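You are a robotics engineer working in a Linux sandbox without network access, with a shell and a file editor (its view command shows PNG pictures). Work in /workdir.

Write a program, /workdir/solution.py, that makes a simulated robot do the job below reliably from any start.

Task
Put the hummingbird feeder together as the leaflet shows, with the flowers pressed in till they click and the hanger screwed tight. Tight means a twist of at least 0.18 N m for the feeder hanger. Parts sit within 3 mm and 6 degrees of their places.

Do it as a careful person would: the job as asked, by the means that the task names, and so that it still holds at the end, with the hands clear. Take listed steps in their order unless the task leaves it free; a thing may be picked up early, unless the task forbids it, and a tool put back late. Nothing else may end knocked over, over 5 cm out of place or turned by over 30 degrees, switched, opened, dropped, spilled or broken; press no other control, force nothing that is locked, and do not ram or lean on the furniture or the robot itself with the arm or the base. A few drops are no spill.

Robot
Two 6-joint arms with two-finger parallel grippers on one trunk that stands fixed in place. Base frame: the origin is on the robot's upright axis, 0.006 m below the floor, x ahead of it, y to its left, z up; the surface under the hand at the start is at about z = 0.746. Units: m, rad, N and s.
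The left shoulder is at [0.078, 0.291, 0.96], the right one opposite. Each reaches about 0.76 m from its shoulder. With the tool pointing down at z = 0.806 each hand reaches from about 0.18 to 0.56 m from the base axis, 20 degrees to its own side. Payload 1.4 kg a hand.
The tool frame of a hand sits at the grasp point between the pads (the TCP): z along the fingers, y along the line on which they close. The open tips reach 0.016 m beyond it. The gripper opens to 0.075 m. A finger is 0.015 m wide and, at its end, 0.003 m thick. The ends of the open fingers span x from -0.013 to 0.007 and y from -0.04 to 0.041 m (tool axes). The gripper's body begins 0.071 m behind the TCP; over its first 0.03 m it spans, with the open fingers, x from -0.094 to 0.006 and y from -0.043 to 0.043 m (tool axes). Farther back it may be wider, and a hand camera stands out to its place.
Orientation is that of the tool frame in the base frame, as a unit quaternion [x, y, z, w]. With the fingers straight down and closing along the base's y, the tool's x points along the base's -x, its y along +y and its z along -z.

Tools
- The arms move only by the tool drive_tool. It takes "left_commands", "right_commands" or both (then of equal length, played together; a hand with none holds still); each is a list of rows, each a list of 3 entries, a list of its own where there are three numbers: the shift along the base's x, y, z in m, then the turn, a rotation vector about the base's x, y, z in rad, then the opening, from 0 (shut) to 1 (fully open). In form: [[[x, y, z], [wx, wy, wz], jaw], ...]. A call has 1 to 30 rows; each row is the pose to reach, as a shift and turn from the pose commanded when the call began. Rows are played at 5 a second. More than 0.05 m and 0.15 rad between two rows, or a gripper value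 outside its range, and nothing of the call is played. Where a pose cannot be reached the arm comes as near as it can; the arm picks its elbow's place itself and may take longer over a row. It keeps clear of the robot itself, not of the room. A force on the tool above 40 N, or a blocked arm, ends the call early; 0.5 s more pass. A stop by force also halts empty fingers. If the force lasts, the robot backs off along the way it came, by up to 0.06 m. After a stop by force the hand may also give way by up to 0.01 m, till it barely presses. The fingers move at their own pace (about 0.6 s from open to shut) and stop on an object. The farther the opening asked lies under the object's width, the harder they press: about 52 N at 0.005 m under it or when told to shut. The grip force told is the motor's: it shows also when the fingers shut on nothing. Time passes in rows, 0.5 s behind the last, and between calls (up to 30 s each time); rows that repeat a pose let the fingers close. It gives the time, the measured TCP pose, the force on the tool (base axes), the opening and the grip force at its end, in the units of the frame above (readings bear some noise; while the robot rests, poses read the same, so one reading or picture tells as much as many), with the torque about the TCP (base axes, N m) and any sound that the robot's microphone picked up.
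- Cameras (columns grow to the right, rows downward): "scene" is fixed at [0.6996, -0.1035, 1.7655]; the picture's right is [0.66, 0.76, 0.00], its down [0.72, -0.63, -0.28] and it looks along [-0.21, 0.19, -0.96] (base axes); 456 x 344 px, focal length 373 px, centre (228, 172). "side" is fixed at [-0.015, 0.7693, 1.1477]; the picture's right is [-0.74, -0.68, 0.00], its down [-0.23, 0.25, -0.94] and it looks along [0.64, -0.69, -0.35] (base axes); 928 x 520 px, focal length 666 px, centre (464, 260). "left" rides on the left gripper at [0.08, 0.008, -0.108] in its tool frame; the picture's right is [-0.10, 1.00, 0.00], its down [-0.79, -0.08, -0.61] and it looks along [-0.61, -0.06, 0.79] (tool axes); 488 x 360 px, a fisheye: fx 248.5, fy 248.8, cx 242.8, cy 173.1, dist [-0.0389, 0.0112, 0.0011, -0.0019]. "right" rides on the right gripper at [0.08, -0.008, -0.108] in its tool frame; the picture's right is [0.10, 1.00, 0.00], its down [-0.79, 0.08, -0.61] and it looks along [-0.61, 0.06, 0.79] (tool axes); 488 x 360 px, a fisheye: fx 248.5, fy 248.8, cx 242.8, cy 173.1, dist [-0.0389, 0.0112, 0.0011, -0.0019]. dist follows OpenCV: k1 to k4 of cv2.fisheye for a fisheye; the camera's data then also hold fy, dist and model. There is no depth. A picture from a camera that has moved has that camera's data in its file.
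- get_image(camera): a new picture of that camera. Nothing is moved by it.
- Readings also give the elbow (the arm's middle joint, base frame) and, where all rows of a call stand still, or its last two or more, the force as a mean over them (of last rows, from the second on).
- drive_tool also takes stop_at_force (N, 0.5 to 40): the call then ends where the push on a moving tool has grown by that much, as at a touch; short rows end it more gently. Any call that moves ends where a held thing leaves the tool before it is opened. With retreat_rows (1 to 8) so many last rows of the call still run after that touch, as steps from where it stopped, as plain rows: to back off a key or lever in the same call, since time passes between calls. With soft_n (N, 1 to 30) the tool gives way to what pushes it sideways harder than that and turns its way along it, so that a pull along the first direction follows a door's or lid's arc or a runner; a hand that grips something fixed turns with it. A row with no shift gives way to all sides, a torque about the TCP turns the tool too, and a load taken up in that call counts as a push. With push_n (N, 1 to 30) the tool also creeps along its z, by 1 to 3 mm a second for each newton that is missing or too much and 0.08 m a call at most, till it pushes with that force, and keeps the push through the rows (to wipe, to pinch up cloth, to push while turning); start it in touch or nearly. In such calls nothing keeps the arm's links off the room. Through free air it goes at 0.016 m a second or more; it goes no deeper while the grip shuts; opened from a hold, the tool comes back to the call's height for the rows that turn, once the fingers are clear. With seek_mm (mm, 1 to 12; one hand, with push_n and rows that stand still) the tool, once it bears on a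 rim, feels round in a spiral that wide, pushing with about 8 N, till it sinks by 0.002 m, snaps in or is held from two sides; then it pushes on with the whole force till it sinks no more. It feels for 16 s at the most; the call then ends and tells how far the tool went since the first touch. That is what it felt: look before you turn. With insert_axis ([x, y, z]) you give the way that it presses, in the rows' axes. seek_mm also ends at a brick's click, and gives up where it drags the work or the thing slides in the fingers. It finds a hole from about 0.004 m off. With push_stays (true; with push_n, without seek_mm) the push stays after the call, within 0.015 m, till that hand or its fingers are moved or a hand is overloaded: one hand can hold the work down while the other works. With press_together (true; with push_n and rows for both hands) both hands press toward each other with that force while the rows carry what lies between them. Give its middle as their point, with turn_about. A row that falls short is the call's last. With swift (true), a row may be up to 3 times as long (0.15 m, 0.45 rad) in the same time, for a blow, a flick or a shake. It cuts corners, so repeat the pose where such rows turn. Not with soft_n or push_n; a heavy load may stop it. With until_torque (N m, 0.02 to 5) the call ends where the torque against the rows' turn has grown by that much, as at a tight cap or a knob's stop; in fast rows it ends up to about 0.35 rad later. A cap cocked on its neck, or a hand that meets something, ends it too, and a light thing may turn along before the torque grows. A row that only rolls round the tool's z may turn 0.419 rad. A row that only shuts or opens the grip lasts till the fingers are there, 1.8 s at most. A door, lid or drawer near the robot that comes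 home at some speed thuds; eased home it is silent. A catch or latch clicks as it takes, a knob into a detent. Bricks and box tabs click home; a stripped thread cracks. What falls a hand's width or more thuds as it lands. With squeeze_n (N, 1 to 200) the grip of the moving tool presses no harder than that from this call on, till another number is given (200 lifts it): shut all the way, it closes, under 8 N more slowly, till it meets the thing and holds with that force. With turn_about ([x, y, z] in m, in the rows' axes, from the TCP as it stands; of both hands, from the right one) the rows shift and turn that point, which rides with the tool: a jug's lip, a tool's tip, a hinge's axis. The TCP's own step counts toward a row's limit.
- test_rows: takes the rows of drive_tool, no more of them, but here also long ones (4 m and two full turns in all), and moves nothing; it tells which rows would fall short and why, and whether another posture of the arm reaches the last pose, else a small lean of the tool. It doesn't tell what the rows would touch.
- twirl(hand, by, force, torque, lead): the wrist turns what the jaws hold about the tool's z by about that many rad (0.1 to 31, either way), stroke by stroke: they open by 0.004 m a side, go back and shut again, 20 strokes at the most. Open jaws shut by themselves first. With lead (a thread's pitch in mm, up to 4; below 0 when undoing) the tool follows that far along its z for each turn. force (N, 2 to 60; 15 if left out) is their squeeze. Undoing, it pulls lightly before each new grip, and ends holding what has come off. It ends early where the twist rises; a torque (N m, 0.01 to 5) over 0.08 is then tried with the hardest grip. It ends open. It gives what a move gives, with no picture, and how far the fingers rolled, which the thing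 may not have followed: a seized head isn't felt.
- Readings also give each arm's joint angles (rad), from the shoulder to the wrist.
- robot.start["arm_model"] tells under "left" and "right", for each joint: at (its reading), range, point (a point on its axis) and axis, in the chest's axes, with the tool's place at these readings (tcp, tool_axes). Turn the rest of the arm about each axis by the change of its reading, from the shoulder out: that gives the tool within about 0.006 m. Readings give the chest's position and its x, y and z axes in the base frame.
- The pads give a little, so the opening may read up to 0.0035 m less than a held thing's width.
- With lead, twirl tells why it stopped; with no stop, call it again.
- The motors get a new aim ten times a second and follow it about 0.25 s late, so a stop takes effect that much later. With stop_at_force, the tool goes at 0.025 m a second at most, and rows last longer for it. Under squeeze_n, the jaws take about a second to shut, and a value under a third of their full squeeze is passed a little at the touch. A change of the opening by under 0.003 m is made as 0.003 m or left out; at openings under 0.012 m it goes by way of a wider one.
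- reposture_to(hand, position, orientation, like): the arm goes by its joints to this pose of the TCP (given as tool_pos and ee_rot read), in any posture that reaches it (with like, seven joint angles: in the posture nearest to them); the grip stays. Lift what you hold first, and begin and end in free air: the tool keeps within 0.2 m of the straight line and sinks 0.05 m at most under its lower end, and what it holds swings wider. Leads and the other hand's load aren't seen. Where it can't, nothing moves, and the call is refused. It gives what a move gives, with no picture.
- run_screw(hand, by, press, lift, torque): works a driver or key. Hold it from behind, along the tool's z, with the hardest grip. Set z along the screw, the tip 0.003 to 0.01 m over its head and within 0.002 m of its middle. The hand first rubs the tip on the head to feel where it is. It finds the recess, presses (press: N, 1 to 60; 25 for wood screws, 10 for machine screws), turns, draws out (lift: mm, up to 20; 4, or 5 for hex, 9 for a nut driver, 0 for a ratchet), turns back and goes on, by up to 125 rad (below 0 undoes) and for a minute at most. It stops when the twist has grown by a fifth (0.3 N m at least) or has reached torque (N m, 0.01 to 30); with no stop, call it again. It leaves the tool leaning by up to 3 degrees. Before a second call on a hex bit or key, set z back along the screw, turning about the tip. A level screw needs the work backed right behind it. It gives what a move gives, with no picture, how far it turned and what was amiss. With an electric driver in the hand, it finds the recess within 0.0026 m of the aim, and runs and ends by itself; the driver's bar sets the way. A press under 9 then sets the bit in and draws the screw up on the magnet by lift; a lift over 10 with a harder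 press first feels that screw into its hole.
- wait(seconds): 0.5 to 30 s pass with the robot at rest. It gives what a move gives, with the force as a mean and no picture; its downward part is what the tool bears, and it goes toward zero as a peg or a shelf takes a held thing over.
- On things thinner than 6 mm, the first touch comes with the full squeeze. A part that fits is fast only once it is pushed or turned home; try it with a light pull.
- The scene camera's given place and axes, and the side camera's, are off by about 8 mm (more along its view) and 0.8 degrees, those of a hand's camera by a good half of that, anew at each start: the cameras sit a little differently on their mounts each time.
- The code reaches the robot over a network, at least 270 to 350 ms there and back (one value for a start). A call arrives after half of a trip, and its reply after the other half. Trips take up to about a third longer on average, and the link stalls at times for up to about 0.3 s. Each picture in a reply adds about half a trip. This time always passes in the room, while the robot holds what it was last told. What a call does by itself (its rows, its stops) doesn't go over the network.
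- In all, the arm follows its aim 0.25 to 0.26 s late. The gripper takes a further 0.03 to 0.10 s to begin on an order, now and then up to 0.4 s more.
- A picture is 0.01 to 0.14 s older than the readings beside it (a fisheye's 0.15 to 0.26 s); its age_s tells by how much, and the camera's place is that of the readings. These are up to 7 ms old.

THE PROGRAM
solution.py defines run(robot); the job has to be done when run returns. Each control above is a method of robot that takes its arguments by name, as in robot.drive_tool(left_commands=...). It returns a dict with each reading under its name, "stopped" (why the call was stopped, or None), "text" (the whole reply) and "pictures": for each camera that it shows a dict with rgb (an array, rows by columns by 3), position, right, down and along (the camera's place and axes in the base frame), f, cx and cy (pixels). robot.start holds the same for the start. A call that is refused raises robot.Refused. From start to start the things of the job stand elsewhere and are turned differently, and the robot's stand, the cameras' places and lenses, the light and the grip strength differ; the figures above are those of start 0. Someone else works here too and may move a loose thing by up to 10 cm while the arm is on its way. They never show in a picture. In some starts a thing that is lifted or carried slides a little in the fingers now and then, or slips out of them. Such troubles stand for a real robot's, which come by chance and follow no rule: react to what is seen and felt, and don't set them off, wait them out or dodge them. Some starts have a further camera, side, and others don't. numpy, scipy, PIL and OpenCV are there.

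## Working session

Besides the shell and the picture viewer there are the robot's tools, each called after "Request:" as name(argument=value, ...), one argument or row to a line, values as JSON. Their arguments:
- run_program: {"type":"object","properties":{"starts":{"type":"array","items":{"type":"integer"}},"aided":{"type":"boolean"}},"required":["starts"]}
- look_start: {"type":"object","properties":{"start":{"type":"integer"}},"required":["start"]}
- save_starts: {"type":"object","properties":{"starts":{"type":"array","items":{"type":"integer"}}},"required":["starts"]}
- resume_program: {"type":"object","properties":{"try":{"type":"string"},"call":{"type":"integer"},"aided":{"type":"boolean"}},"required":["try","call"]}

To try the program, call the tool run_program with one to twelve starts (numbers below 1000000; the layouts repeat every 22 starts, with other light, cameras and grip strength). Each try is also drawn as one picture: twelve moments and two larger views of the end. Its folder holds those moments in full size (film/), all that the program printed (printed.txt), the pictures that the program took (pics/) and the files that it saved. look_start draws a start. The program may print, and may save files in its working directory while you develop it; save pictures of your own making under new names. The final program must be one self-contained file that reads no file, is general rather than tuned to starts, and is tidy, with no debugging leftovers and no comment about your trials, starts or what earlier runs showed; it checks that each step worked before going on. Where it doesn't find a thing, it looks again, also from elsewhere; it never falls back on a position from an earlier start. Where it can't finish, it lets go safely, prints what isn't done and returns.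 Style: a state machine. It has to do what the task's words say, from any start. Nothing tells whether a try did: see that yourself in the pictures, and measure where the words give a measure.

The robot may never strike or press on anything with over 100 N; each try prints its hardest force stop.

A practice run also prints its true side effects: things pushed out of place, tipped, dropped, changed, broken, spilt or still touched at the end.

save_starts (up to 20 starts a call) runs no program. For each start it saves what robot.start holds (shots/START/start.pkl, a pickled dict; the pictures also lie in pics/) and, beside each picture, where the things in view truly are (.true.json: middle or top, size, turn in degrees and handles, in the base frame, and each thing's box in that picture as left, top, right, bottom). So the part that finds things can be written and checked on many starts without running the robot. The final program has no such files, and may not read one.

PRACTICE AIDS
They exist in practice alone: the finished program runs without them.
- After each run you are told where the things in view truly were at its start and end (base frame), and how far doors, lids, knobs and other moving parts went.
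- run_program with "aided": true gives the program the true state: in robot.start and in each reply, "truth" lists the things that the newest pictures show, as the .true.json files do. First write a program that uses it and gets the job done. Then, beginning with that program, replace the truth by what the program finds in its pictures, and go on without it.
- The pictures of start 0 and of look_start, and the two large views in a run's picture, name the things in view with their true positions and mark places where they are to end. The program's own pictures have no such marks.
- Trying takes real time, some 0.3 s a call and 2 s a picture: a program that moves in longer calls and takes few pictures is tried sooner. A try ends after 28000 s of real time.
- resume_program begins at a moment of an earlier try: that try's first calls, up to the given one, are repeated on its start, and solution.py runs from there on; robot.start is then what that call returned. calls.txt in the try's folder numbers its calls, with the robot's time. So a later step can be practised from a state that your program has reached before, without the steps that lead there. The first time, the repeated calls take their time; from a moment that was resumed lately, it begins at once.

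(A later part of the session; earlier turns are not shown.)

```bash
cd /workdir && cat src/f_relief.py src/f_scout.py src/g_plan.py
```

```text
# ---------------------------------------------------------------------------
# Free room over the table
# ---------------------------------------------------------------------------
class Relief:
    """Height map of all that is in the way; every outline has a sloping margin."""

    CELL, CORNER, CELLS, SLOPE = 2 * MM, np.array([-0.8, -1.2]), (1000, 1200), 6

    def __init__(self, world, without=None, margin=1.5 * MM):
        self.table, self.margin = world.table, margin
        self.heights = np.full(self.CELLS, world.table, np.float32)
        self.add(PLATFORM.corners, slope=100)
        for arm in world.arms.values():
            self.add(circle(55, 1000, 12, arm.kinematics.base / MM))
        away = [*world.arms.values()] + ([without] if without else [])
        for part in world.parts:
            if part is not without and not any(part.rides_on(thing) for thing in away):
                for corners in part.shape.solids:
                    self.add(apply(world.pose(part), corners), 40 if part.shape is LEAFLET else self.SLOPE)

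    def cell(self, xy):
        return np.clip(np.rint((xy - self.CORNER) / self.CELL).astype(int), 0, np.array(self.CELLS) - 1)

    def add(self, corners, slope=SLOPE):
        """Adds a convex solid and all that lies under it."""
        hull = Hull(np.vstack([corners, corners * [1, 1, 0]]))
        roofs, walls = hull.planes[hull.planes[:, 2] > 0.3], hull.planes[np.abs(hull.planes[:, 2]) < 1e-4]
        top = corners[:, 2].max()
        wide = self.margin + max(top - self.table, 0) / slope
        low, high = self.cell(corners[:, :2].min(0) - wide), self.cell(corners[:, :2].max(0) + wide) + 1
        xy = np.moveaxis(np.mgrid[low[0]:high[0], low[1]:high[1]], 0, -1) * self.CELL + self.CORNER
        roof = (-(xy @ roofs[:, :2].T + roofs[:, 3] - self.margin) / roofs[:, 2]).min(-1, initial=top)
        outside = np.maximum((xy @ walls[:, :2].T + walls[:, 3]).max(-1) - self.margin, 0)
        patch = self.heights[low[0]:high[0], low[1]:high[1]]
        patch[:] = np.maximum(patch, roof - slope * outside)

    def room(self, places):
        """How far each place is from the nearest thing."""
        cells = self.cell(places)
        free = (self.heights < self.table + 1 * MM).astype(np.uint8)
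        return cv2.distanceTransform(free, cv2.DIST_L2, 5)[cells[:, 0], cells[:, 1]] * self.CELL

    def clearance(self, poses, points):
        """The least height of the points over the relief, for each of (N, 4, 4) poses."""
        points = points @ poses[:, :3, :3].transpose(0, 2, 1) + poses[:, None, :3, 3]
        cells = self.cell(points[..., :2])
        return (points[..., 2] - self.heights[cells[..., 0], cells[..., 1]]).min(1)


# ---------------------------------------------------------------------------
# Finding things that are not where they are expected
# ---------------------------------------------------------------------------
Patch = namedtuple("Patch", "place radius level")      # level: height of the surface that it lies on
FIXTURES = (LEAFLET, RACK)
COUNTS = {LEAFLET: 1, RACK: 1, COVER: 1, DISH: 1, GUARD: 1, HANGER: 1, FLOWER: 5}


class Scout:
    """Compares a picture with the world: drops what has gone and adds what is new."""

    def __init__(self, world, picture):
        self.world, self.picture = world, picture
        self.fits = world.see(picture)

    def support(self, part):
        fit = self.fits.get(part)
        return fit.support if fit and fit.good else 0.0

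    def silhouette(self, part, colour):
        """The pixels that the part has in this colour."""
        picture, shape, at = self.picture, part.shape, self.world.pose(part)
        image = np.zeros(picture.size[::-1], np.uint8)
        for _, corners in (piece for piece in shape.lit + shape.shaded if piece[0] == colour):
            px = picture.pixels(apply(at, corners))
            if picture.shows(px).any():
                cv2.fillConvexPoly(image, cv2.convexHull(np.rint(px).astype(np.int32)), 1)
        for _, corners, radius in (wire for wire in shape.wires if wire[0] == colour):
            points = apply(at, along(corners, radius)[0])
            px = np.rint(picture.pixels(points)).astype(int)
            widths = 2 * radius / norm(points - picture.pose[:3, 3], axis=1) * picture.focal[0]
            for i in np.flatnonzero(picture.shows(px)):
                cv2.line(image, px[i - 1].tolist(), px[i].tolist(), 1, int(min(widths[i], 50)) + 1)
        return image

    def gone(self, part):
        """Whether the part's place is in plain view and lacks its colour."""
        shape, picture = part.shape, self.picture
        if part.holder is not None or shape in FIXTURES or self.support(part):
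            return False
        trace = Trace(picture, shape, self.world.pose(part), self.world.screen(picture, [part]))
        inside = self.silhouette(part, shape.colour)
        return trace.share > 0.9 and (picture.mask[shape.colour] & (grown(inside, 2) > 0)).sum() < 0.15 * inside.sum()

    def level_under(self, px):
        """The height of the cover's or the rack's top, if it lies behind this pixel, or else the table's."""
        for part in self.world.all(COVER) + self.world.all(RACK):
            at, top = self.world.pose(part), part.shape.hulls[0]
            height = top.corners[:, 2].max()
            point = apply(inv(at), self.picture.on_level(px, at[2, 3] + height + 10 * MM))
            if not isinstance(part.holder, Arm) and top.distance(np.r_[point[:2], height - MM]) < 0:
                return at[2, 3] + height
        return self.world.table

    def patches(self, shape, doubted=()):
        """Patches of about the shape's colour and size that no known part explains, largest first."""
        world, picture = self.world, self.picture
        known = sum((self.silhouette(part, shape.colour) for part in world.parts if part not in doubted),
                    np.zeros(picture.size[::-1], np.uint8))
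        mask = picture.mask[shape.colour] & (grown(known, 3 if picture.name in HANDS else 2) == 0)
        labels = cv2.connectedComponents(grown(mask.astype(np.uint8), 2 if shape is DISH else 1))[1][mask]
        all_px, hidden, found = np.argwhere(mask)[:, ::-1], world.screen(picture, doubted), []
        for label in np.flatnonzero(np.bincount(labels) >= 8):
            px = all_px[labels == label]
            level = self.level_under(px.mean(0)) if shape.extent < 0.05 else world.table
            points = picture.on_level(px, level + shape.anchor[2])
            area = ((points - picture.pose[:3, 3])**2).sum() / picture.focal[0]**2
            centre, radius = cv2.minEnclosingCircle(points[:, :2].astype(np.float32))
            place = np.r_[centre, points[0, 2]]
            reach = min(arm.kinematics.distance(place) for arm in world.arms.values())
            if (0.2 < area / shape.area < 8 and radius < 2 * shape.extent + 0.04
                    and reach < (1.2 if shape is LEAFLET else 0.85) and hidden(points[::len(px) // 8]).mean() < 0.6):
                found.append((area, Patch(place, radius, level)))
        return [patch for _, patch in sorted(found, key=lambda entry: -entry[0])]

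    def guesses(self, shape, patch):
        """Poses in which the shape may lie on the patch, for each of its resting tilts."""
        for tilt in shape.rests:
            if shape is LEAFLET:
                headings = np.arctan2(patch.place[1], patch.place[0]) + np.arange(-160, -19, 7) * DEG
                yield [shape.resting(patch.place - rot(EZ * heading) @ shape.anchor, patch.level, 0, heading)
                       for heading in headings]
            elif np.sin(tilt) > 0.1:
                headings = np.arange(0, 360, 15 if shape is HANGER else 30) * DEG
                yield [at for heading in headings for at in
                       spins(shape, shape.resting(patch.place, patch.level, tilt, heading), 2 if shape is FLOWER else 1)]
            else:
                yield spins(shape, shape.resting(patch.place, patch.level, tilt), 24 if shape is RACK else 4)

    def identify(self, shape, patch, doubted):
        """The best fit of the shape to the patch."""
        world, picture = self.world, self.picture
        rows = world.relative(picture, None, patch.place)[1]
        rows[2, world.table_index] += 1
        doubt = 5 + 0.4 * min(abs(patch.radius - shape.extent), patch.radius) / MM
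        spread = rows @ world.covariance @ rows.T + spread_of([doubt, doubt, 1], [0.5, 0.5, 3 + 0.2 / shape.extent])
        hidden = world.screen(picture, doubted)
        fits = [Fit.best([Fit(picture, shape, at, spread + spread_of([0] * 3, [0, 0, 10 * (shape is FLOWER)], at[:3, :3]),
                              hidden) for at in poses], 3) for poses in self.guesses(shape, patch)]
        if shape is GUARD:
            del fits[1 if self.shows_cup(fits[0].pose) else 0]
        return max(fits, key=lambda fit: fit.support)

    def shows_cup(self, at):
        """Whether the upper face of the ant guard at this pose is hollow."""
        rim, well, hub = (np.median(sample(self.picture.rgb[..., 1], self.picture.pixels(apply(at, circle(r, 16)))))
                          for r in (22.3, 16, 8))
        return well < 0.88 * (rim + hub) / 2

    def adopt(self, fit, doubted):
        """Takes a fit into the world, unless a known part explains that place as well."""
        world, shape = self.world, fit.shape
        middle = apply(fit.pose, shape.middle)
        rivals = [part for part in doubted if (part.shape is shape and COUNTS[shape] == 1)
                  or (part.shape.colour == shape.colour and norm(world.middle(part) - middle) < 18 * MM)]
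        if any(self.support(rival) > fit.support - 0.07 for rival in rivals):
            return
        part = next((rival for rival in rivals if rival.shape is shape), None) or world.add(shape)
        for rival in set(rivals) - {part}:
            world.remove(rival)
        before = world.pose(part)
        turn = np.arctan2(*(fit.pose[:3, 1::-1].T @ before[:3, 0])) if shape is DISH else 0
        world.put_down(part, fit.pose @ pose(axes=rot(EZ * (turn - wrap(turn, np.pi / 2)))), 20)
        self.fits[part] = world.match(self.picture, part)
        if self.fits[part].good:
            world.accept(part, self.fits[part])

    def discover(self, shapes):
        """Looks for these shapes of one colour and size, till no patch yields another."""
        world = self.world
        tried = []
        for _ in range(12):
            doubted = [part for part in world.parts if part.shape in shapes and part.holder is None
                       and (part in self.fits or shapes != [HANGER, FLOWER]) and self.support(part) < 0.68]
            doubted += [part for part in world.parts if any(part.rides_on(other) for other in doubted)]
            wanted = [shape for shape in shapes if shape is FLOWER or set(world.all(shape)) <= set(doubted)]
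            patches = [patch for patch in (self.patches(wanted[-1], doubted) if wanted else [])
                       if all(norm(patch.place - place) > 4 * MM for place in tried) and self.resolves(wanted[-1], patch)]
            if not patches:
                return
            tried.append(patches[0].place)
            fit = max((self.identify(shape, patches[0], doubted) for shape in wanted), key=lambda fit: fit.support)
            if fit.good and fit.support > 0.56 and fit.trace.share > 0.55:
                self.adopt(fit, doubted)

    def resolves(self, shape, patch):
        """Whether the shape would be large enough in the picture to be told by its outline."""
        return shape.radius / norm(patch.place - self.picture.pose[:3, 3]) * self.picture.focal[0] > (
            9 if self.picture.name in HANDS else 15)

    def try_seats(self, shape):
        """Looks for a missing part in its places on the feeder."""
        world = self.world
        for seat in world.seats(shape):
            if len(world.all(shape)) < COUNTS[shape] and self.picture.name in HANDS:
                part = world.add(shape)
                world.put_in(part, seat, 2)
                fit = self.fits[part] = world.match(self.picture, part)
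                if fit.good and fit.support > 0.6 and fit.share > 0.5 and world.size(self.picture, part) > 9:
                    world.accept(part, fit)
                else:
                    world.remove(part)

    def update(self):
        world = self.world
        for part in [part for part in world.parts if part.shape is not DISH and self.gone(part)]:
            world.remove(part)
        for shape in SEATS:
            self.try_seats(shape)
        for shapes in ([LEAFLET], [RACK], [COVER], [DISH], [GUARD], [HANGER, FLOWER]):
            if not (shapes[0] in FIXTURES and world.all(shapes[0])):
                self.discover(shapes)
        return self

    def clues(self):
        """Places where the picture shows a colour that is still unexplained."""
        return [patch.place for shape in (COVER, GUARD, FLOWER) for patch in self.patches(shape)]


# ---------------------------------------------------------------------------
# Planning grasps and regrasps
#
# In a proper grasp the fingers close on a level line across a part's axis.  Pitch and tilt
# are angles about that line, so the grasp keeps their difference, its lean.
# ---------------------------------------------------------------------------
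Grip = namedtuple("Grip", "height width depth")      # along the axis, across it, beyond the TCP

GRIPS = {shape: Grip(*np.multiply(grip, MM)) for shape, grip in {
    DISH: (66, 10, 9), COVER: (24, 31, 7), FLOWER: (21.5, 24, 10), GUARD: (11, 48, 9), HANGER: (11.5, 28, 8)}.items()}
CALYX_GRIP = Grip(12.5 * MM, 24 * MM, 10 * MM)
# Tilts (degrees) at which a part may be let go over the table, and the tilts it then settles at.
RELEASES = {DISH: {0: 0}, COVER: {0: 0}, FLOWER: {0: 0, 75: 75, 90: 75, 100: 75},
            GUARD: {0: 0, 10: 0, 25: 0, 90: 90, 100: 90}, HANGER: {0: 0, 15: 0, 20: 0, 25: 0, 100: 100}}
YAWS = np.arange(-180, 180, 15) * DEG
PITCHES = np.arange(-40, 61, 5) * DEG
REGRASP_COST = 4.0
HOVER = 0.05


class Hold(namedtuple("Hold", "point yaw pitch tilt grip roll cost arm gap", defaults=(0.0, 0.0, None, 0.0))):
    """A way to hold a part: the point between the fingers, the tool's angles and the part's tilt."""

    @property
    def tool(self):
        axes = tool_axes(self.yaw, self.pitch, self.roll)
        return pose(self.point - axes[:, 2] * self.grip.depth, axes)

    @property
    def opening(self):
        return self.grip.width + self.gap

    @property
    def grasp(self):
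        return self.arm, round((self.pitch - self.tilt) / (5 * DEG)) % 72

    def dearer(self, cost):
        return self._replace(cost=self.cost + cost)


def tilt_along(at, yaw):
    """A part's tilt, positive where its foot points along the yaw."""
    return np.arctan2(-at[0, 2] * np.cos(yaw) - at[1, 2] * np.sin(yaw), at[2, 2])


def over(value, limit, scale):
    return (np.maximum(value - limit, 0) / scale)**2


class Planner:
    """Finds the cheapest chain of grasps that brings one part to where it is wanted."""

    def __init__(self, world, part):
        self.world, self.part, self.shape = world, part, part.shape
        self.tight, self.roomy = Relief(world, part, 2 * MM), Relief(world, part, 8 * MM)
        self.next = {}           # grasp -> (cost to the end, hold in which it is let go, whether that is the goal)

    def hold(self, at, yaw, pitch):
        tilt = tilt_along(at, yaw)
        from_stem = self.shape is FLOWER and abs(wrap(pitch - tilt)) > 100 * DEG
        grip = CALYX_GRIP if from_stem else GRIPS[self.shape]
        return Hold(at[:3, 3] + at[:3, 2] * grip.height, yaw, pitch, tilt, grip)

    def holds(self, at, yaws=YAWS, pitches=PITCHES):
        """The ways in which the arms can hold the part at this pose."""
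        return self.rate([self.hold(at, yaw, pitch) for yaw in yaws for pitch in pitches])

    def rate(self, holds):
        """Keeps the holds that are within reach and clear, each with its arm, finger gap and cost."""
        tools = np.reshape([hold.tool for hold in holds], (-1, 4, 4))
        rooms, elbows = {}, {}
        for arm in self.world.arms.values():
            joints, room = arm.posture(np.array([tools, pose(EZ * HOVER) @ tools]))
            rooms[arm], elbows[arm] = np.minimum(room[0], room[1] + 0.04), joints[..., 2].min(0)
        some = np.flatnonzero(np.maximum(*rooms.values()) > 0.01)
        crowding, gaps = np.full(len(holds), np.inf), np.zeros(len(holds))
        for cost, relief, gap in ((0, self.roomy, 20 * MM), (1, self.tight, 16 * MM), (2.5, self.tight, 9 * MM)):
            clear = relief.clearance(tools[some], gripper_at(GRIPS[self.shape].width + gap).points) > 1.5 * MM
            crowding[some[clear]], gaps[some[clear]], some = cost, gap, some[~clear]
        rated = []
        for arm, room in rooms.items():
            for i in np.flatnonzero((room > 0.01) & (crowding < np.inf)):
                hold, bearing = holds[i], arm.kinematics.bearing(holds[i].point)
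                if bearing * arm.side > -65 * DEG:
                    cost = (crowding[i] + 0.1 / (room[i] + 0.04) + 0.25 * wrap(hold.yaw - bearing)**2
                            + ((hold.pitch - 8 * DEG) / (45 * DEG))**4 + over(0.9, elbows[arm][i], 0.25))
                    rated.append(hold._replace(arm=arm, gap=gaps[i]).dearer(cost))
        return rated

    @cached_property
    def spots(self):
        """Some free places on the table, each the roomiest of its neighbourhood."""
        places = self.world.table_places()
        room = self.tight.room(places)
        worth = np.minimum(room, self.shape.extent + 0.07) - 0.2 * np.abs(self.world.reach(places) - 0.35)
        worth[room < self.shape.radius + (0.06 if self.shape is HANGER else 0.02)] = -1
        spots = []
        while len(spots) < 10 and worth.max() > -1:
            spots.append(places[worth.argmax()])
            worth[norm(places - spots[-1], axis=1) < 0.09] = -1
        return spots

    def offer(self, hold, cost, final):
        if cost < self.next.get(hold.grasp, (np.inf,))[0]:
            self.next[hold.grasp] = cost, hold, final

    def cost_from(self, hold):
        return hold.cost + self.next.get(hold.grasp, (np.inf,))[0]

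    def add_goals(self, holds):
        for hold in holds:
            self.offer(hold, hold.cost, True)

    def add_regrasps(self):
        """Adds the ways that put the part down on the table and take it up again."""
        releases = {sign * a: sign * b for a, b in RELEASES[self.shape].items() for sign in (1, -1)}
        stops = []
        for tilt, rest in releases.items():
            at = self.shape.resting((0, 0), self.world.table, tilt * DEG, -np.pi / 2)
            holds = [self.hold(at, 0, pitch) for pitch in PITCHES]
            for hold in self.rate([hold._replace(point=np.array([*spot, hold.point[2]]), yaw=yaw)
                                   for spot in self.spots for yaw in YAWS for hold in holds]):
                heading = round(hold.yaw / DEG + 180 * (rest < 0)) % 360 if rest else None
                stops.append((hold, (*hold.point[:2], heading), abs(tilt - rest)))
        for _ in range(3):
            onward = {}
            for hold, place, fall in stops:
                if not fall:
                    onward[place] = min(onward.get(place, np.inf), self.cost_from(hold))
            for hold, place, fall in stops:
                self.offer(hold, hold.cost + REGRASP_COST + (fall / 15)**2 + onward.get(place, np.inf), False)

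    def best_pick(self):
        """The best proper grasp of the part where it lies, or None."""
        at = self.world.pose(self.part)
        heading = np.arctan2(at[1, 2], at[0, 2])
        holds = self.holds(at, YAWS if abs(at[2, 2]) > 0.98 else [heading, heading + np.pi])
        if min(map(self.cost_from, holds), default=0) > REGRASP_COST + 1:
            self.add_regrasps()
        return min((hold for hold in holds if self.cost_from(hold) < np.inf), key=self.cost_from, default=None)

    def best_release(self, held):
        """For a part in the hand: the hold in which to let it go, or None, and whether that is the goal."""
        if self.cost_from(held._replace(cost=0)) > REGRASP_COST + 1:
            self.add_regrasps()
        return self.next.get(held.grasp, (0, None, False))[1:]

    def best_haul(self):
        """For a part beyond a proper grasp: any pinch that reaches it, and the hold that sets it down nearer."""
        world, at = self.world, self.world.pose(self.part)
        grip = GRIPS[self.shape]._replace(height={FLOWER: 15 * MM, HANGER: 9 * MM}.get(self.shape, GRIPS[self.shape].height))
        centre = apply(at, EZ * grip.height)
        if self.shape is HANGER:         # the top of its barrel, clear of its shaft
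            centre, grip = centre + EZ * 11 * MM, grip._replace(depth=13 * MM)
        arm = min(world.arms.values(), key=lambda arm: arm.kinematics.distance(centre))
        rolls = {FLOWER: (0, 20, 28, 36, 44), GUARD: (0, 8, 15)}.get(self.shape, (0,))
        picks = self.rate([
            Hold(centre + EZ * rise * MM, arm.kinematics.bearing(centre) + swing * DEG, pitch * DEG, 0,
                 grip._replace(depth=grip.depth + short * MM), sign * roll * DEG, rise / 4 + short / 2 + (roll / 40)**2)
            for pitch in [*range(0, 50, 5), *range(50, 70, 2)] for roll in rolls for sign in (1, -1)
            for swing in (0, -8, 8, -20, 20) for rise in (0, 2, 4) for short in (0, 3)])
        for pick in sorted(picks, key=lambda hold: hold.cost)[:10]:
            places = world.table_places()
            reach = pick.arm.kinematics.distance(places)
            room = np.minimum(self.tight.room(places) - self.shape.extent * (2 if self.shape is HANGER else 1), 0.06)
            drops = self.rate([
                pick._replace(point=np.r_[places[i], pick.point[2]], yaw=pick.arm.kinematics.bearing(places[i]),
                              cost=over(reach[i], 0.4, 0.1) - room[i] / 0.02)
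                for i in np.flatnonzero((room > 0.02) & (reach < max(world.reach(centre) - 0.05, 0.4)))])
            drops = [drop for drop in drops if drop.arm is pick.arm]
            if drops:
                return pick, min(drops, key=lambda hold: hold.cost)
        return None, None
```

```bash
cd /workdir && cat src/h_rig.py; cat dev/trace.py dev/aid.py dev/rec.py dev/t1.py dev/ed.py
```

```text
# ---------------------------------------------------------------------------
# Moving and looking
# ---------------------------------------------------------------------------
FULL_OPENING = 75 * MM


class Setback(Exception):
    """A step did not work."""


class Servo:
    """Turns wanted joint readings into rows, allowing for the joints' friction and softness."""

    SLACK = np.array([2.0, 6.5, 2.5, 4.5, 4.0, 4.0]) * 1e-3      # rad by which a joint trails
    GIVE = 1 / np.array([80, 80, 80, 10, 10, 10])                # rad for each N m

    def __init__(self, arm):
        self.arm, self.kinematics = arm, arm.kinematics
        self.opening, self.trim = FULL_OPENING, np.zeros(6)
        self.restart()

    def restart(self):
        """Takes the measured pose as the commanded one."""
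        self.command, self.aim = self.arm.reading, self.kinematics.solve(self.arm.reading)[0]
        self.lag, self.push = np.zeros(6), 0.0

    def commands(self, path, push):
        """The poses to command for a path, none farther from the last than a row can go."""
        commands = [self.command]
        for joints, self.push in zip(path, np.linspace(self.push, push, len(path) + 1)[1:]):
            self.lag = np.clip(self.lag + 2 * (joints - self.aim), -self.SLACK, self.SLACK)
            self.aim, last = joints, commands[-1]
            strain = -self.push * self.GIVE * self.kinematics.jacobian(joints)[2]
            step = step_to(last, self.kinematics.chain(joints + self.lag + self.trim + strain)[0])
            count = int(max(norm(step[:3]) / 0.048, norm(step[3:]) / 0.145)) + 1
            commands += [moved(last, step * (i + 1) / count) for i in range(count)]
        return commands[1:]

    def rows(self, commands):
        steps, self.command = [step_to(self.command, command) for command in commands], commands[-1]
        jaw = float(np.clip(self.opening / FULL_OPENING, 0, 1))
        return [[step[:3].tolist(), step[3:].tolist(), jaw] for step in steps]

    def correct(self):
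        """Learns from where a move through free air has ended."""
        miss = self.aim - self.kinematics.solve(self.arm.reading)[0]
        self.trim = np.clip(self.trim + 0.25 * np.clip(miss, -0.012, 0.012), -0.02, 0.02)


class Rig:
    """Drives the arms and takes pictures, and keeps the world up to date."""

    def __init__(self, robot):
        self.robot, self.world = robot, World(robot.start)
        self.servos = {arm: Servo(arm) for arm in self.world.arms.values()}
        self.sounds = []

    def call(self, control, **arguments):
        try:
            reply = getattr(self.robot, control)(**arguments)
        except self.robot.Refused as refusal:
            raise Setback(f"{control} was refused: {refusal}") from refusal
        if control != "get_image":
            self.world.read(reply)
        if reply.get("heard"):
            self.sounds.append(str(reply["heard"]))
        return reply

    def picture(self, camera):
        picture = Picture(camera, self.call("get_image", camera=camera)["pictures"][camera])
        if camera in HANDS:
            arm = self.world.arms[camera]
            arm.reading = picture.given @ inv(arm.given_mount)
        self.world.aim(picture)
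        return picture

    def look(self, arm, *loose):
        """Learns from a hand's picture; the parts named may have shifted a little."""
        world, picture = self.world, self.picture(arm.name)
        fits = world.see(picture)
        for part in (part for part in loose if part in fits and not fits[part].good):
            held = part.holder is arm
            shift = spread_of([4, 1.5, 4], [4, 15, 8], arm.tool[:3, :3]) if held else spread_of([6, 6, 1], [1, 1, 6])
            fit = world.match(picture, part, shift)
            if fit.good:
                world.loosen(part, shift)
                world.accept(part, fit)
                fits[part] = fit
        return fits

    def scout(self, camera):
        return Scout(self.world, self.picture(camera)).update()

    def drive(self, arm, commands, **options):
        reply = self.call("drive_tool", **{arm.name + "_commands": self.servos[arm].rows(commands)}, **options)
        if reply["stopped"]:
            self.servos[arm].restart()
            raise Setback(reply["stopped"])
        return reply

    def follow(self, arm, path, push=0.0, free=True):
        """Drives through joint readings, a row for each, while the downward push (N) changes evenly."""
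        commands = self.servos[arm].commands(path, push)
        for i in range(0, len(commands), 30):
            self.drive(arm, commands[i:i + 30])
        if free:
            self.servos[arm].correct()

    def bear_down(self, arm, push):
        self.follow(arm, [self.servos[arm].aim] * 4, push, free=False)

    def open(self, arm, opening):
        self.servos[arm].opening = min(opening, FULL_OPENING)
        for _ in range(3):
            self.drive(arm, [self.servos[arm].command])
            if abs(arm.width - self.servos[arm].opening) < 2 * MM:
                return
        raise Setback("the fingers do not open")

    def shut(self, arm, squeeze):
        self.servos[arm].opening = 0.0
        for _ in range(3):
            reply = self.drive(arm, [self.servos[arm].command] * 3, squeeze_n=squeeze)
            if reply[arm.name + "_grasp_force"] > 0.6 * min(squeeze, 40):
                break

    def glide(self, arm, tool, pace=0.008, **options):
        """Goes straight to a true pose, by at most the pace in a row."""
        kinematics = arm.kinematics
        origin = kinematics.chain(self.servos[arm].aim)[0]
        step = step_to(origin, arm.reading_for(tool))
        count = int(1.5 * max(norm(step[:3]) / pace, norm(step[3:]) / 0.1)) + 2
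        shares = (1 - np.cos(np.linspace(0, np.pi, count + 1)[1:])) / 2
        return self.follow(arm, kinematics.solve(np.array([moved(origin, step * s) for s in shares]))[0], **options)

    def settle(self, arm, tool, tolerance=1.0 * MM, tries=5):
        """Glides to a pose and corrects the place till it is within the tolerance (twice that in height)."""
        for _ in range(tries):
            self.glide(arm, tool, 0.005)
            if norm(step_to(arm.tool, tool)[:3] * [1, 1, 0.5]) < tolerance:
                break

    def load_points(self, arm):
        """Points on the gripper and on what it carries, in the tool frame."""
        points = [gripper_at(round(width, 3)).points for width in {arm.width, max(arm.width, self.servos[arm].opening)}]
        for part in self.world.parts:
            if part.rides_on(arm):
                points.append(apply(inv(arm.tool) @ self.world.pose(part), part.shape.points))
        return np.vstack(points)

    def raised(self, arm, tool, height):
        """Joint readings for the tool lifted to that height, drawn in or tipped up as needed."""
        ahead = rot(EZ * arm.kinematics.bearing(tool[:3, 3]))
        rise = max(height - tool[2, 3], 0)
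        stretch = max(arm.kinematics.distance(tool[:3, 3]) - 0.6, 0)
        tool = moved(tool, -ahead[:, 0] * min(stretch, 2 * rise))
        changes = sorted(((inward, tip) for inward in np.arange(-0.06, 0.2, 0.02) for tip in np.arange(0, 1.2, 0.15)),
                         key=lambda c: abs(c[0]) + 0.15 * c[1])
        joints, room = arm.posture(np.array([moved(tool, np.r_[EZ * rise - inward * ahead[:, 0], -tip * ahead[:, 1]])
                                             for inward, tip in changes]))
        return joints[(room > min(0.03, rise)).argmax()]

    def route(self, arm, tool):
        """Joint readings along the lowest clear way, up, across and down, to a true pose."""
        goal, room = arm.posture(tool)
        if room < -0.06:
            raise Setback(f"the {arm.name} arm cannot reach there")
        tight, roomy, points = Relief(self.world), Relief(self.world, margin=14 * MM), self.load_points(arm)
        ends = tight.clearance(np.array([arm.tool, tool]), points)
        for height in min(arm.tool[2, 3], tool[2, 3]) + np.arange(0, 0.3, 0.02):
            corners = [arm.joints, self.raised(arm, arm.tool, height), self.raised(arm, tool, height), goal]
            joints = [arm.joints]
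            for a, b in zip(corners, corners[1:]):
                steps = np.array([arm.kinematics.jacobian(q) @ (b - a) for q in np.linspace(a, b, 4)])
                count = max(norm(steps[:, :3], axis=1).max() / 0.035, norm(steps[:, 3:], axis=1).max() / 0.125)
                joints += list(np.linspace(a, b, 4 * int(count + 0.9) + 1)[1:])
            tools = np.array([arm.stand @ arm.kinematics.chain(q + arm.errors[Arm.OFFSET])[0] for q in joints])
            away = np.array([norm(tools[:, :2, 3] - end[:2, 3], axis=1)
                             + 0.05 * norm(tools[:, :3, :3] - end[:3, :3], axis=(1, 2)) for end in tools[[0, -1]]])
            ends = np.minimum(ends, tight.clearance(tools[[0, -1]], points))
            wanted = np.minimum(0.025, (ends[:, None] - 3 * MM + 0.2 * away).min(0))
            if ((tight.clearance(tools, points) > wanted).all()
                    and (roomy.clearance(tools[away.min(0) > 0.09], points) > 0).all()):
                return joints[4:-1:4] + joints[-2:-1] + [arm.kinematics.solve(arm.reading_for(tool))[0]] * 2
        raise Setback(f"no clear way for the {arm.name} arm")

    def travel(self, arm, tool):
        """Brings the other arm out of the way, and this one to a true pose."""
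        self.park(self.world.arms[OTHER[arm.name]])
        self.follow(arm, self.route(arm, tool))

    def rise(self, arm, by):
        """Goes straight up, as far as the arm can go of this distance."""
        heights = np.arange(by, 0, -0.005)
        room = arm.posture(np.array([moved(arm.tool, EZ * height) for height in heights]))[1]
        self.glide(arm, moved(arm.tool, EZ * heights[(room > -0.04).argmax() if room.max() > -0.04 else -1]))

    def park(self, arm):
        bearing = arm.side * 35 * DEG
        place = arm.kinematics.base + 0.22 * rot(EZ * bearing)[:, 0]
        tool = pose([place[0], place[1], 0.97], tool_axes(bearing, 5 * DEG))
        if norm(step_to(arm.tool, tool)[:3]) > 0.05:
            self.follow(arm, self.route(arm, tool))

    def view(self, place, arms, distance=0.2, swing=0.0):
        """Points a hand camera at a place from about this distance, and scouts its picture."""
        relief, views = Relief(self.world, margin=20 * MM), []
        for arm, far, side, rise in product(arms, (0, 0.04, 0.08, 0.14, 0.2), (0, -0.5, 0.5), range(25, 80, 9)):
            bearing = arm.kinematics.bearing(place)
            yaw = bearing + swing + side
            eye = place - (distance + far) * tool_axes(yaw, (90 - rise) * DEG)[:, 2]
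            axes = tool_axes(yaw, (67 - rise) * DEG)
            tool = pose(eye - axes @ arm.mount[:3, 3], axes)
            joints, room = arm.posture(tool)
            if room > 0.08 and joints[2] > 0.9 and bearing * arm.side > -70 * DEG and tool[2, 3] > relief.table + 0.085:
                views.append((far / 0.04 + 2 * abs(side) + abs(rise - 52) / 12 + 3 * arm.kinematics.distance(place), arm, tool))
        for _, arm, tool in sorted(views, key=lambda view: view[0]):
            if relief.clearance(tool[None], self.load_points(arm))[0] > 0.04:
                if not any(part.holder is arm for part in self.world.parts):
                    self.servos[arm].opening = FULL_OPENING
                self.travel(arm, tool)
                return self.scout(arm.name)
        return None


def mm(v): return (np.asarray(v)*1e3).round(1)
def hs(h): return h and f'{h.arm.name[0]} {mm(h.point).round()} y{h.yaw/DEG:.0f} p{h.pitch/DEG:.0f} t{h.tilt/DEG:.0f} r{h.roll/DEG:.0f} g{h.gap/MM:.0f} c{h.cost:.1f}'
def tr(W,part):
    if part is None or part not in W.parts: return '-'
    s=f'{part.shape.name} {mm(W.middle(part)).round()} t{tilt_of(W.pose(part))/DEG:.0f}'
    c=[t for t in REC.truth if KIND[t['name']] is part.shape]
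    if c:
        t=min(c,key=lambda t:norm(t['centre']-W.middle(part))); s+=f" err {mm(W.middle(part)-t['centre'])} T{t['tilt']}"
    return s
def fs(F): return ' '.join(f'{p.shape.name[0]}:{f.support:.2f}/{f.surprise:.0f}/{f.share:.1f}' for p,f in F.items() if f.share>0.15)
def wrap_state(name):
    f=getattr(Job,name)
    def g(s):
        global JOB; JOB=s
        say('==',name.upper(),s.part.shape.name if s.part else '',f'cpu {time.process_time():.0f} t {REC.last["t"]:.0f}')
        try: r=f(s)
        except Setback as e: say('!! SETBACK',name,e); raise
        finally:
            if name=='approach': say('   pick',hs(s.pick),'drop',hs(s.drop))
        if name=='carry': say('   goal',hs(s.goal))
        if name=='search' and r is State.CHOOSE: [say('   ',tr(s.world,p)) for p in s.world.parts if not p.done]
        return r
    setattr(Job,name,g)
for st in State:
    if st is not State.DONE: wrap_state(st.value)
def hook(cls,name,after):
    f=getattr(cls,name)
    def g(s,*a,**k):
        r=f(s,*a,**k); after(s,r,*a,**k); return r
    setattr(cls,name,g)
hook(Rig,'look',lambda s,r,*a:say('   look',fs(r),'|',tr(s.world,s.part)))
hook(Rig,'scout',lambda s,r,c:say('   scout',c,fs({p:f for p,f in r.fits.items() if p in s.world.parts}),'|',''.join(sorted(p.shape.name[0] for p in s.world.parts)),tr(s.world,s.part)))
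hook(Rig,'shut',lambda s,r,a,q:say('   shut',mm(a.width),REC.last[a.name+'_grasp_force']))
hook(Rig,'follow',lambda s,r,a,path,push=0,free=True:(not free or norm(a.force)>6) and say('   push',push,'dev',mm(step_to(a.kinematics.chain(s.servos[a].aim)[0],a.reading)[:3]),'F',a.force,'M',a.moment[2],s.sounds))
hook(World,'remove',lambda s,r,p:p.holder is None and say('   removed',p.shape.name,mm(p.local[:3,3])))
hook(Scout,'adopt',lambda s,r,f,d:say('   adopt?',f.shape.name,f'{f.support:.2f}',mm(f.pose[:3,3]).round(),round(tilt_of(f.pose)/DEG)))
run=recorded(run)
KIND={'feeder dish':DISH,'feeder cover':COVER,'feeder flower':FLOWER,'ant guard':GUARD,'feeder hanger':HANGER}
def true_pose(t):
    R=rot(EZ*t['yaw']*DEG)@rot(EX*t['tilt']*DEG)
    return pose(np.array(t['centre'])-R@KIND[t['name']].middle,R)
def draw(pic,items,S=3):
    im=cv2.resize(np.clip(pic.rgb,0,255).astype(np.uint8),None,fx=S,fy=S,interpolation=cv2.INTER_CUBIC)
    for px,col in items:
        for u in px: cv2.circle(im,tuple(int(v) for v in np.round(((u+0.5)*S-0.5)*16)),12,col,-1,cv2.LINE_AA,4)
    return im
import pickle, time, traceback, sys
np.set_printoptions(precision=2, suppress=True, linewidth=170)
class Recorder:
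    def __init__(s, robot):
        s.r=robot; s.start=robot.start; s.Refused=robot.Refused; s.log=[('start',{},robot.start)]; s.last=robot.start; s.truth=[t for t in robot.start.get('truth',[]) if t['name'] in KIND]
    def __getattr__(s, name):
        def f(**k):
            try: r=getattr(s.r,name)(**k)
            except s.Refused as e:
                s.log.append((name,k,str(e))); raise
            s.log.append((name,k,r))
            if name!='get_image': s.last=r
            if r.get('truth'): s.truth=[t for t in r['truth'] if t['name'] in KIND]
            return r
        return f
OUT=None; REC=None
def say(*a):
    print(len(REC.log)-1,*a,file=OUT or sys.stdout,flush=True)
def recorded(main):
    def run(robot):
        global OUT,REC
        REC=Recorder(robot); live=getattr(robot,'replay',None) is not True
        if live: OUT=open('o.txt','w')
        try: main(REC)
        except Exception:
            say(traceback.format_exc()); print(traceback.format_exc()[-200:])
        finally:
            if live: pickle.dump(REC.log,open('log.pkl','wb')); OUT.close()
    return run
def extra(r):
    known=('t','text','pictures','truth','chest position','chest axes')
    return {k:v for k,v in r.items() if k not in known and not k.startswith(('left_','right_')) and 'allow' not in k and v is not None}
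"""plan feasibility over layouts (truth + detected fixtures)"""
from lib import *
import sys,time
exec(open('trace.py').read().split('def tr')[0])
class R: pass
def setup(s):
    r=R(); r.start=st=load(s); J=Job(r); W=J.world; T=[t for t in truth(s) if t['name'] in KIND]
    d=[t for t in T if t['name']=='feeder dish'][0]; W.table=d['centre'][2]-DISH.middle[2]; W.covariance[W.table_index,W.table_index]=1e-7
    for t in T: W.put_down(W.add(KIND[t['name']]),true_pose(t),.5)
    p=Picture('scene',st['pictures']['scene']); W.aim(p); S=Scout(W,p); S.discover([LEAFLET]); S.discover([RACK])
    J.search(); return J
if __name__=='__main__':
  for s in eval(sys.argv[1]):
    J=setup(s); W=J.world; print('==',s,'rack' if W.one(RACK) else 'NO RACK')
    for shape in SEATS:
      for p in sorted(W.all(shape),key=lambda p:W.reach(W.middle(p))+.1*tilt_of(W.pose(p))):
        J.dish_place=J.better_dish_place() if shape is not HANGER else None
        if J.dish_place is not None:
            J.part=J.dish; P=J.planner(); h=P.best_pick(); print('  dish',hs(h),'->',J.dish_place); W.put_down(J.dish,DISH.resting(J.dish_place,W.table,0),1)
        J.part=p; t0=time.time(); P=J.planner(); h=P.best_pick(); o=f'  {shape.name} r={W.reach(W.middle(p)):.3f} {hs(h)}'+(f' total {P.cost_from(h):.1f}' if h else '')
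        if h is None or h.cost>5: o+=' HAUL '+' -> '.join(map(str,map(hs,P.best_haul())))
        if h is None or P.cost_from(h)>(14 if shape is HANGER else 5): print(o,f'{time.time()-t0:.1f}s',flush=True)
        W.put_in(p,W.seats(shape)[0],1); p.done=True
def sub(f,a,b):
    f='/workdir/src/'+f; s=open(f).read(); assert s.count(a)==1,(f,a,s.count(a)); open(f,'w').write(s.replace(a,b))
def between(f,a,b,new):
    f='/workdir/src/'+f; s=open(f).read(); assert s.count(a)==1,(f,a,s.count(a)); i=s.index(a); j=s.index(b,i) if b else len(s); open(f,'w').write(s[:i]+new+s[j:])
```

```bash
cd /workdir && sed -n 1,290p src/i_job.py
```

```text
# ---------------------------------------------------------------------------
# The state machine
# ---------------------------------------------------------------------------
class State(Enum):
    SURVEY = "survey"            # find the large things and calibrate the arms on them
    SEARCH = "search"            # inspect unexplained colour; sweep the table for what is missing
    CHOOSE = "choose"            # take the leaflet's next step
    APPROACH = "approach"        # plan a grasp and look at the part from just above it
    GRASP = "grasp"
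    CARRY = "carry"              # to the feeder, or to a free spot for a better grasp
    SET_DOWN = "set_down"
    INSERT = "insert"            # over the rod, into a port or onto the stud
    VERIFY = "verify"            # see that the part sits in its place
    PRESS = "press"              # a flower, till it clicks
    SCREW = "screw"              # the hanger, by one stroke
    CHECK = "check"              # look the finished feeder over
    RECOVER = "recover"
    GIVE_UP = "give_up"
    DONE = "done"


# Heights (mm) over its seat: where a part is lined up, and where it is felt for on its way down.
DESCENTS = {COVER: (63, 52, 39, 0), FLOWER: (15.5, 5), GUARD: (32, 21, 8, 0), HANGER: (16, 5)}
SQUEEZE, FULL_SQUEEZE = 30, 200
TIGHT = 0.26                     # N m, with a margin over the 0.18 that is asked
MAX_SETBACKS, MAX_STEPS = 25, 400


class Job(Rig):
    """Each state is a method that does one step, checks it and returns the next state."""

    def __init__(self, robot):
        super().__init__(robot)
        self.arms = list(self.world.arms.values())
        self.arm = self.arms[0]                          # the arm at work
        self.part = None                                 # the part that it works on
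        self.pick = self.drop = None                     # the holds in which that is taken and let go
        self.dish_place = None                           # where the dish is being moved to
        self.clues, self.inspected, self.sweep = [], [], None
        self.wanted = set(SEATS) | {DISH}                # the shapes that a search has to find in full
        self.screwed, self.screw_push = 0.0, 9.0         # how far the hanger has turned, and under what push
        self.setbacks = 0

    def run(self):
        state = State.SURVEY
        for _ in range(MAX_STEPS):
            if state is State.DONE:
                return
            try:
                state = getattr(self, state.value)()
            except Setback as setback:
                print(f"{state.value}: {setback}")
                self.setbacks += 1
                state = State.RECOVER if self.setbacks < MAX_SETBACKS else State.GIVE_UP
        self.give_up()

    @property
    def dish(self):
        return self.world.one(DISH)

    @property
    def holding(self):
        return self.part in self.world.parts and self.part.holder is self.arm

    def unfinished(self):
        """The shapes that are not all home yet, in the leaflet's order."""
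        return [shape for shape in SEATS if sum(part.done for part in self.world.all(shape)) < COUNTS[shape]]

    def jostled(self, shift, turn):
        """Allows for the feeder having slid (mm) and turned (degrees) under a touch."""
        self.world.loosen(self.dish, spread_of([shift, shift, 0], [0, 0, turn]))
        for cover in (part for part in self.world.all(COVER) if part.holder is self.dish):
            self.world.loosen(cover, spread_of([0.2, 0.2, 0], [0, 0, turn]))

    # -- finding the parts ---------------------------------------------------
    def survey(self):
        world = self.world
        self.scout("scene")
        for arm in sorted(self.arms, key=lambda arm: -arm.side * arm.tool[1, 3]):
            self.park(arm)
        self.clues = self.scout("scene").clues()
        for arm in self.arms:
            marks = [world.middle(part) for part in world.parts if part.shape in (DISH, COVER, RACK)]
            marks = sorted(marks, key=arm.kinematics.distance) or [np.array([0.45, 0.15 * arm.side, world.table])]
            for opening in (45 * MM, FULL_OPENING):
                self.open(arm, opening)
                world.see_fingers(self.picture(arm.name))
            for mark, distance, swing in zip((marks[:2] * 3), (0.32, 0.26, 0.22), (0, -0.3, 0.4)):
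                scout = self.view(mark, [arm], distance, swing * arm.side)
                if scout:
                    world.see_fingers(scout.picture)
        return State.SEARCH

    def fresh(self, clues):
        """The clues that have not been inspected and that no known part accounts for."""
        small = [part for part in self.world.parts if part.shape.extent < 0.05]
        return [clue for clue in clues if all(norm((clue - place)[:2]) > 0.02 for place in self.inspected)
                and all(norm((clue - self.world.middle(part))[:2]) > part.shape.extent + 6 * MM for part in small)]

    def search(self):
        world = self.world
        self.clues = sorted(self.fresh(self.clues), key=lambda clue: norm(clue - self.arm.tool[:3, 3]))
        missing = {shape for shape in COUNTS if len(world.all(shape)) < COUNTS[shape]}
        if self.clues and missing:
            self.inspected.append(self.clues[0])
            self.view(self.clues[0], self.arms, swing=0.0 if self.sweep is None else 0.7 * (-1)**(len(self.sweep) // 4))
            return State.SEARCH
        if self.sweep is None:
            self.sweep = [np.r_[(arm.kinematics.base + far * rot(EZ * bearing * DEG * arm.side)[:, 0])[:2], world.table]
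                          for arm in self.arms for bearing, far in ((-35, 0.3), (-35, 0.55), (-10, 0.62), (-5, 0.42),
                                                                    (15, 0.6), (10, 0.22), (35, 0.45), (70, 0.32))]
        if missing & self.wanted and self.sweep:
            if len(self.sweep) % 4 == 0:
                self.inspected = []
                for arm in self.arms:
                    self.park(arm)
                self.clues = self.scout("scene").clues()
            place = self.sweep.pop(0)
            scout = self.view(place, self.arms, 0.28)
            self.clues += scout.clues() if scout else []
            return State.SEARCH
        self.sweep = None
        needed = [DISH] + self.unfinished()[:1]
        if any(all(part.done for part in world.all(shape)) for shape in needed):
            raise Setback("the next part is nowhere to be seen")
        if not world.footprints:
            for part in world.parts:
                margin = box((-104, 104), (-170, 170), (0,)) if part.shape is RACK else part.shape.hulls[0].corners
                world.footprints += list(apply(world.pose(part), margin)[:, :2])
        return State.CHOOSE

    # -- choosing what to do -------------------------------------------------
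    def choose(self):
        world = self.world
        if not self.unfinished():
            return State.CHECK
        shape = self.unfinished()[0]
        self.wanted = {DISH}
        self.clues = self.fresh(self.scout("scene").clues())
        parts = [part for part in world.all(shape) if not part.done]
        if not parts or not self.dish or not world.footprints:
            self.wanted.add(shape)
            return State.SEARCH
        if self.clues and any(len(world.all(kind)) < COUNTS[kind] for kind in COUNTS):
            return State.SEARCH
        self.part = min(parts, key=lambda part: (part.holder is None, part.failures, world.reach(world.middle(part))
                                                 + 0.1 * tilt_of(world.pose(part))))
        if self.part.holder is not None:
            return State.VERIFY
        self.dish_place = self.better_dish_place() if shape is not HANGER and self.dish.failures < 4 else None
        if self.dish_place is not None:
            self.part = self.dish
        return State.APPROACH

    def better_dish_place(self):
        """A free place where the feeder is much easier to work on, or None."""
        world, relief = self.world, Relief(self.world, self.dish)
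        places = np.vstack([world.middle(self.dish)[:2], world.table_places()])
        room, reach = relief.room(places), world.reach(places)
        cost = over(reach, 0.39, 0.03) + over(0.31, reach, 0.03) + over(0.15, room, 0.035)
        cost[1:][room[1:] < 0.11] = np.inf
        for part in (part for part in world.parts if part.shape in SEATS and not part.done):
            ways = [over(arm.kinematics.distance(places), 0.42, 0.12) for arm in self.arms
                    if arm.kinematics.distance(world.middle(part)) < 0.62]
            cost += np.min([np.full(len(places), 2.0)] + ways, 0)
            cost += 4 * min(part.failures, 2) * (norm(places - world.middle(part)[:2], axis=1) < 0.14)
        return places[cost.argmin()] if cost.min() < cost[0] - 3 else None

    def planner(self):
        """A planner for the part that knows the holds in which it can reach its goal."""
        world, shape = self.world, self.part.shape
        planner = Planner(world, self.part)
        if shape is DISH:
            planner.add_goals(planner.holds(DISH.resting(self.dish_place, world.table, 0)))
            return planner
        for holder, point in world.seats(shape):
            at = pose(apply(world.pose(holder), point))
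            if shape is HANGER:          # upright, with room for a half turn clockwise
                for arm in self.arms:
                    yaws = arm.kinematics.bearing(at[:3, 3]) + np.array([90, 45, 0, -45, -90]) * DEG
                    holds = [hold for hold in planner.holds(at, yaws, [0.0]) if hold.arm is arm]
                    planner.add_goals([holds[0].dearer(holds[2].cost)] if len(holds) == len(yaws) else [])
            else:                        # tipped forward, so that the camera sees under the part
                holds = planner.holds(at, pitches=np.arange(0, 46, 5) * DEG)
                planner.add_goals(hold.dearer(((hold.pitch - 20 * DEG) / (18 * DEG))**2) for hold in holds)
        return planner

    # -- moving a part -------------------------------------------------------
    def approach(self):
        world, part, planner = self.world, self.part, self.planner()
        self.pick, self.drop = planner.best_pick(), None
        if part is not self.dish and (self.pick is None or self.pick.cost > 5):
            pick, drop = planner.best_haul()
            if pick and (self.pick is None or pick.cost < self.pick.cost - 1):
                self.pick, self.drop = pick, drop
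        if self.pick is None:
            raise Setback(f"no way to take up the {part.shape.name}")
        self.arm, self.planned = self.pick.arm, world.pose(part)
        self.servos[self.arm].opening = min(self.pick.opening + 14 * MM, FULL_OPENING)
        self.travel(self.arm, moved(self.pick.tool, EZ * HOVER))
        scout = self.scout(self.arm.name)
        if part not in world.parts or not scout.support(part):
            self.lose(part)
            raise Setback(f"the {part.shape.name} is not where it was")
        change = step_to(self.planned, world.pose(part))
        if (norm(change[:3]) > 6 * MM or angle_between(self.planned[:3, 2], world.pose(part)[:3, 2]) > 10 * DEG
                or not self.clear(self.grasp_pose(), self.pick.opening)):
            return State.APPROACH
        return State.GRASP

    def clear(self, tool, opening):
        return Relief(self.world, self.part, 0).clearance(tool[None], gripper_at(opening).points)[0] > 0

    def lose(self, part):
        """Forgets a part's place, and has the search begin there."""
        self.clues, self.inspected = [np.r_[self.world.middle(part)[:2], self.world.table + 0.015]], []
        if part.shape is not DISH:
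            self.world.remove(part)
            self.wanted = {DISH}

    def grasp_pose(self):
        """The planned grasp, carried over to where the part is now seen."""
        now, lever = self.world.pose(self.part), EZ * self.pick.grip.height
        turn = turn_onto(self.planned[:3, 2], now[:3, 2])[2] if abs(now[2, 2]) < 0.7 and not self.drop else 0.0
        return self.pick._replace(point=self.pick.point + apply(now, lever) - apply(self.planned, lever),
                                  yaw=self.pick.yaw + turn).tool

    def grasp(self):
        world, part, arm = self.world, self.part, self.arm
        self.servos[arm].opening = self.pick.opening
        for height, tolerance in ((16 * MM, 2.5 * MM), (0, 1.2 * MM)):
            for _ in range(3):
                self.settle(arm, moved(self.grasp_pose(), EZ * height), tolerance, 4)
                seen = self.look(arm, part)[part].support > 0.4
                miss = step_to(arm.tool, moved(self.grasp_pose(), EZ * height))[:3]
                if not seen or norm(miss) < 2 * tolerance:
                    break
            if not seen or norm(miss) > 3 * tolerance:
                raise Setback(f"the {part.shape.name} is not between the fingers")
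        self.shut(arm, FULL_SQUEEZE if part.shape in (HANGER, DISH) else SQUEEZE)
        if not self.grips(part.shape):
            raise Setback(f"the fingers missed the {part.shape.name}")
        self.take(part)
        self.rise(arm, 0.03)
        if not self.look(arm, part)[part].good and not self.drop:
            self.look(arm, part)
        return State.SET_DOWN if self.drop else State.CARRY

    def grips(self, shape):
        """Whether the fingers' opening fits this shape."""
        width = GRIPS[shape].width
        return (0.55 * width if self.drop else 0.7 * width) < self.arm.width < width + (8 if self.drop else 3) * MM

    def take(self, part):
        """The shut fingers have centred the part between them."""
        self.world.attach(part, self.arm)
        self.world.loosen(part, spread_of([0.8, 1.5, 0.8], [1.5, 1.5, 1.5], self.arm.tool[:3, :3]))
        if part.shape is FLOWER:
            part.spin_known = False
            self.world.loosen(part, spread_of([0] * 3, [2, 2, 10], self.world.pose(part)[:3, :3]))

    def carry(self):
        local = self.part.local
        slid = wrap(np.arctan2(-local[0, 2], -local[2, 2]) - self.pick.pitch + self.pick.tilt)
        held = self.pick._replace(pitch=self.pick.pitch + slid * (abs(slid) > 6 * DEG))
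        drop, final = self.planner().best_release(held)
        if drop is None:
            raise Setback(f"no place for the {self.part.shape.name} as it is held")
        self.goal = drop
        return State.INSERT if final and self.part is not self.dish else State.SET_DOWN

    def plumb(self, hold):
        """The pose of the part in the hand when it has the hold's tilt and place."""
        at = hold.tool @ self.part.local
        at = pose(axes=rot(turn_onto(at[:3, 2], -tool_axes(hold.yaw, hold.tilt)[:, 2])) @ at[:3, :3])
        return moved(at, hold.point - at[:3, 2] * hold.grip.height)

    def watch(self):
        """Scouts from over the goal; the part in the hand may have slid on the way."""
        world, part, arm = self.world, self.part, self.arm
        world.loosen(part, spread_of([0.7, 0.3, 0.7], [1, 3, 1], arm.tool[:3, :3]))
        scout = self.scout(arm.name)
        if not scout.support(part):
            self.look(arm, part)
        if not self.grips(part.shape):
            raise Setback(f"the {part.shape.name} has left the fingers")
        return scout

    def set_down(self):
        world, part, arm, hold = self.world, self.part, self.arm, self.drop or self.goal
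```

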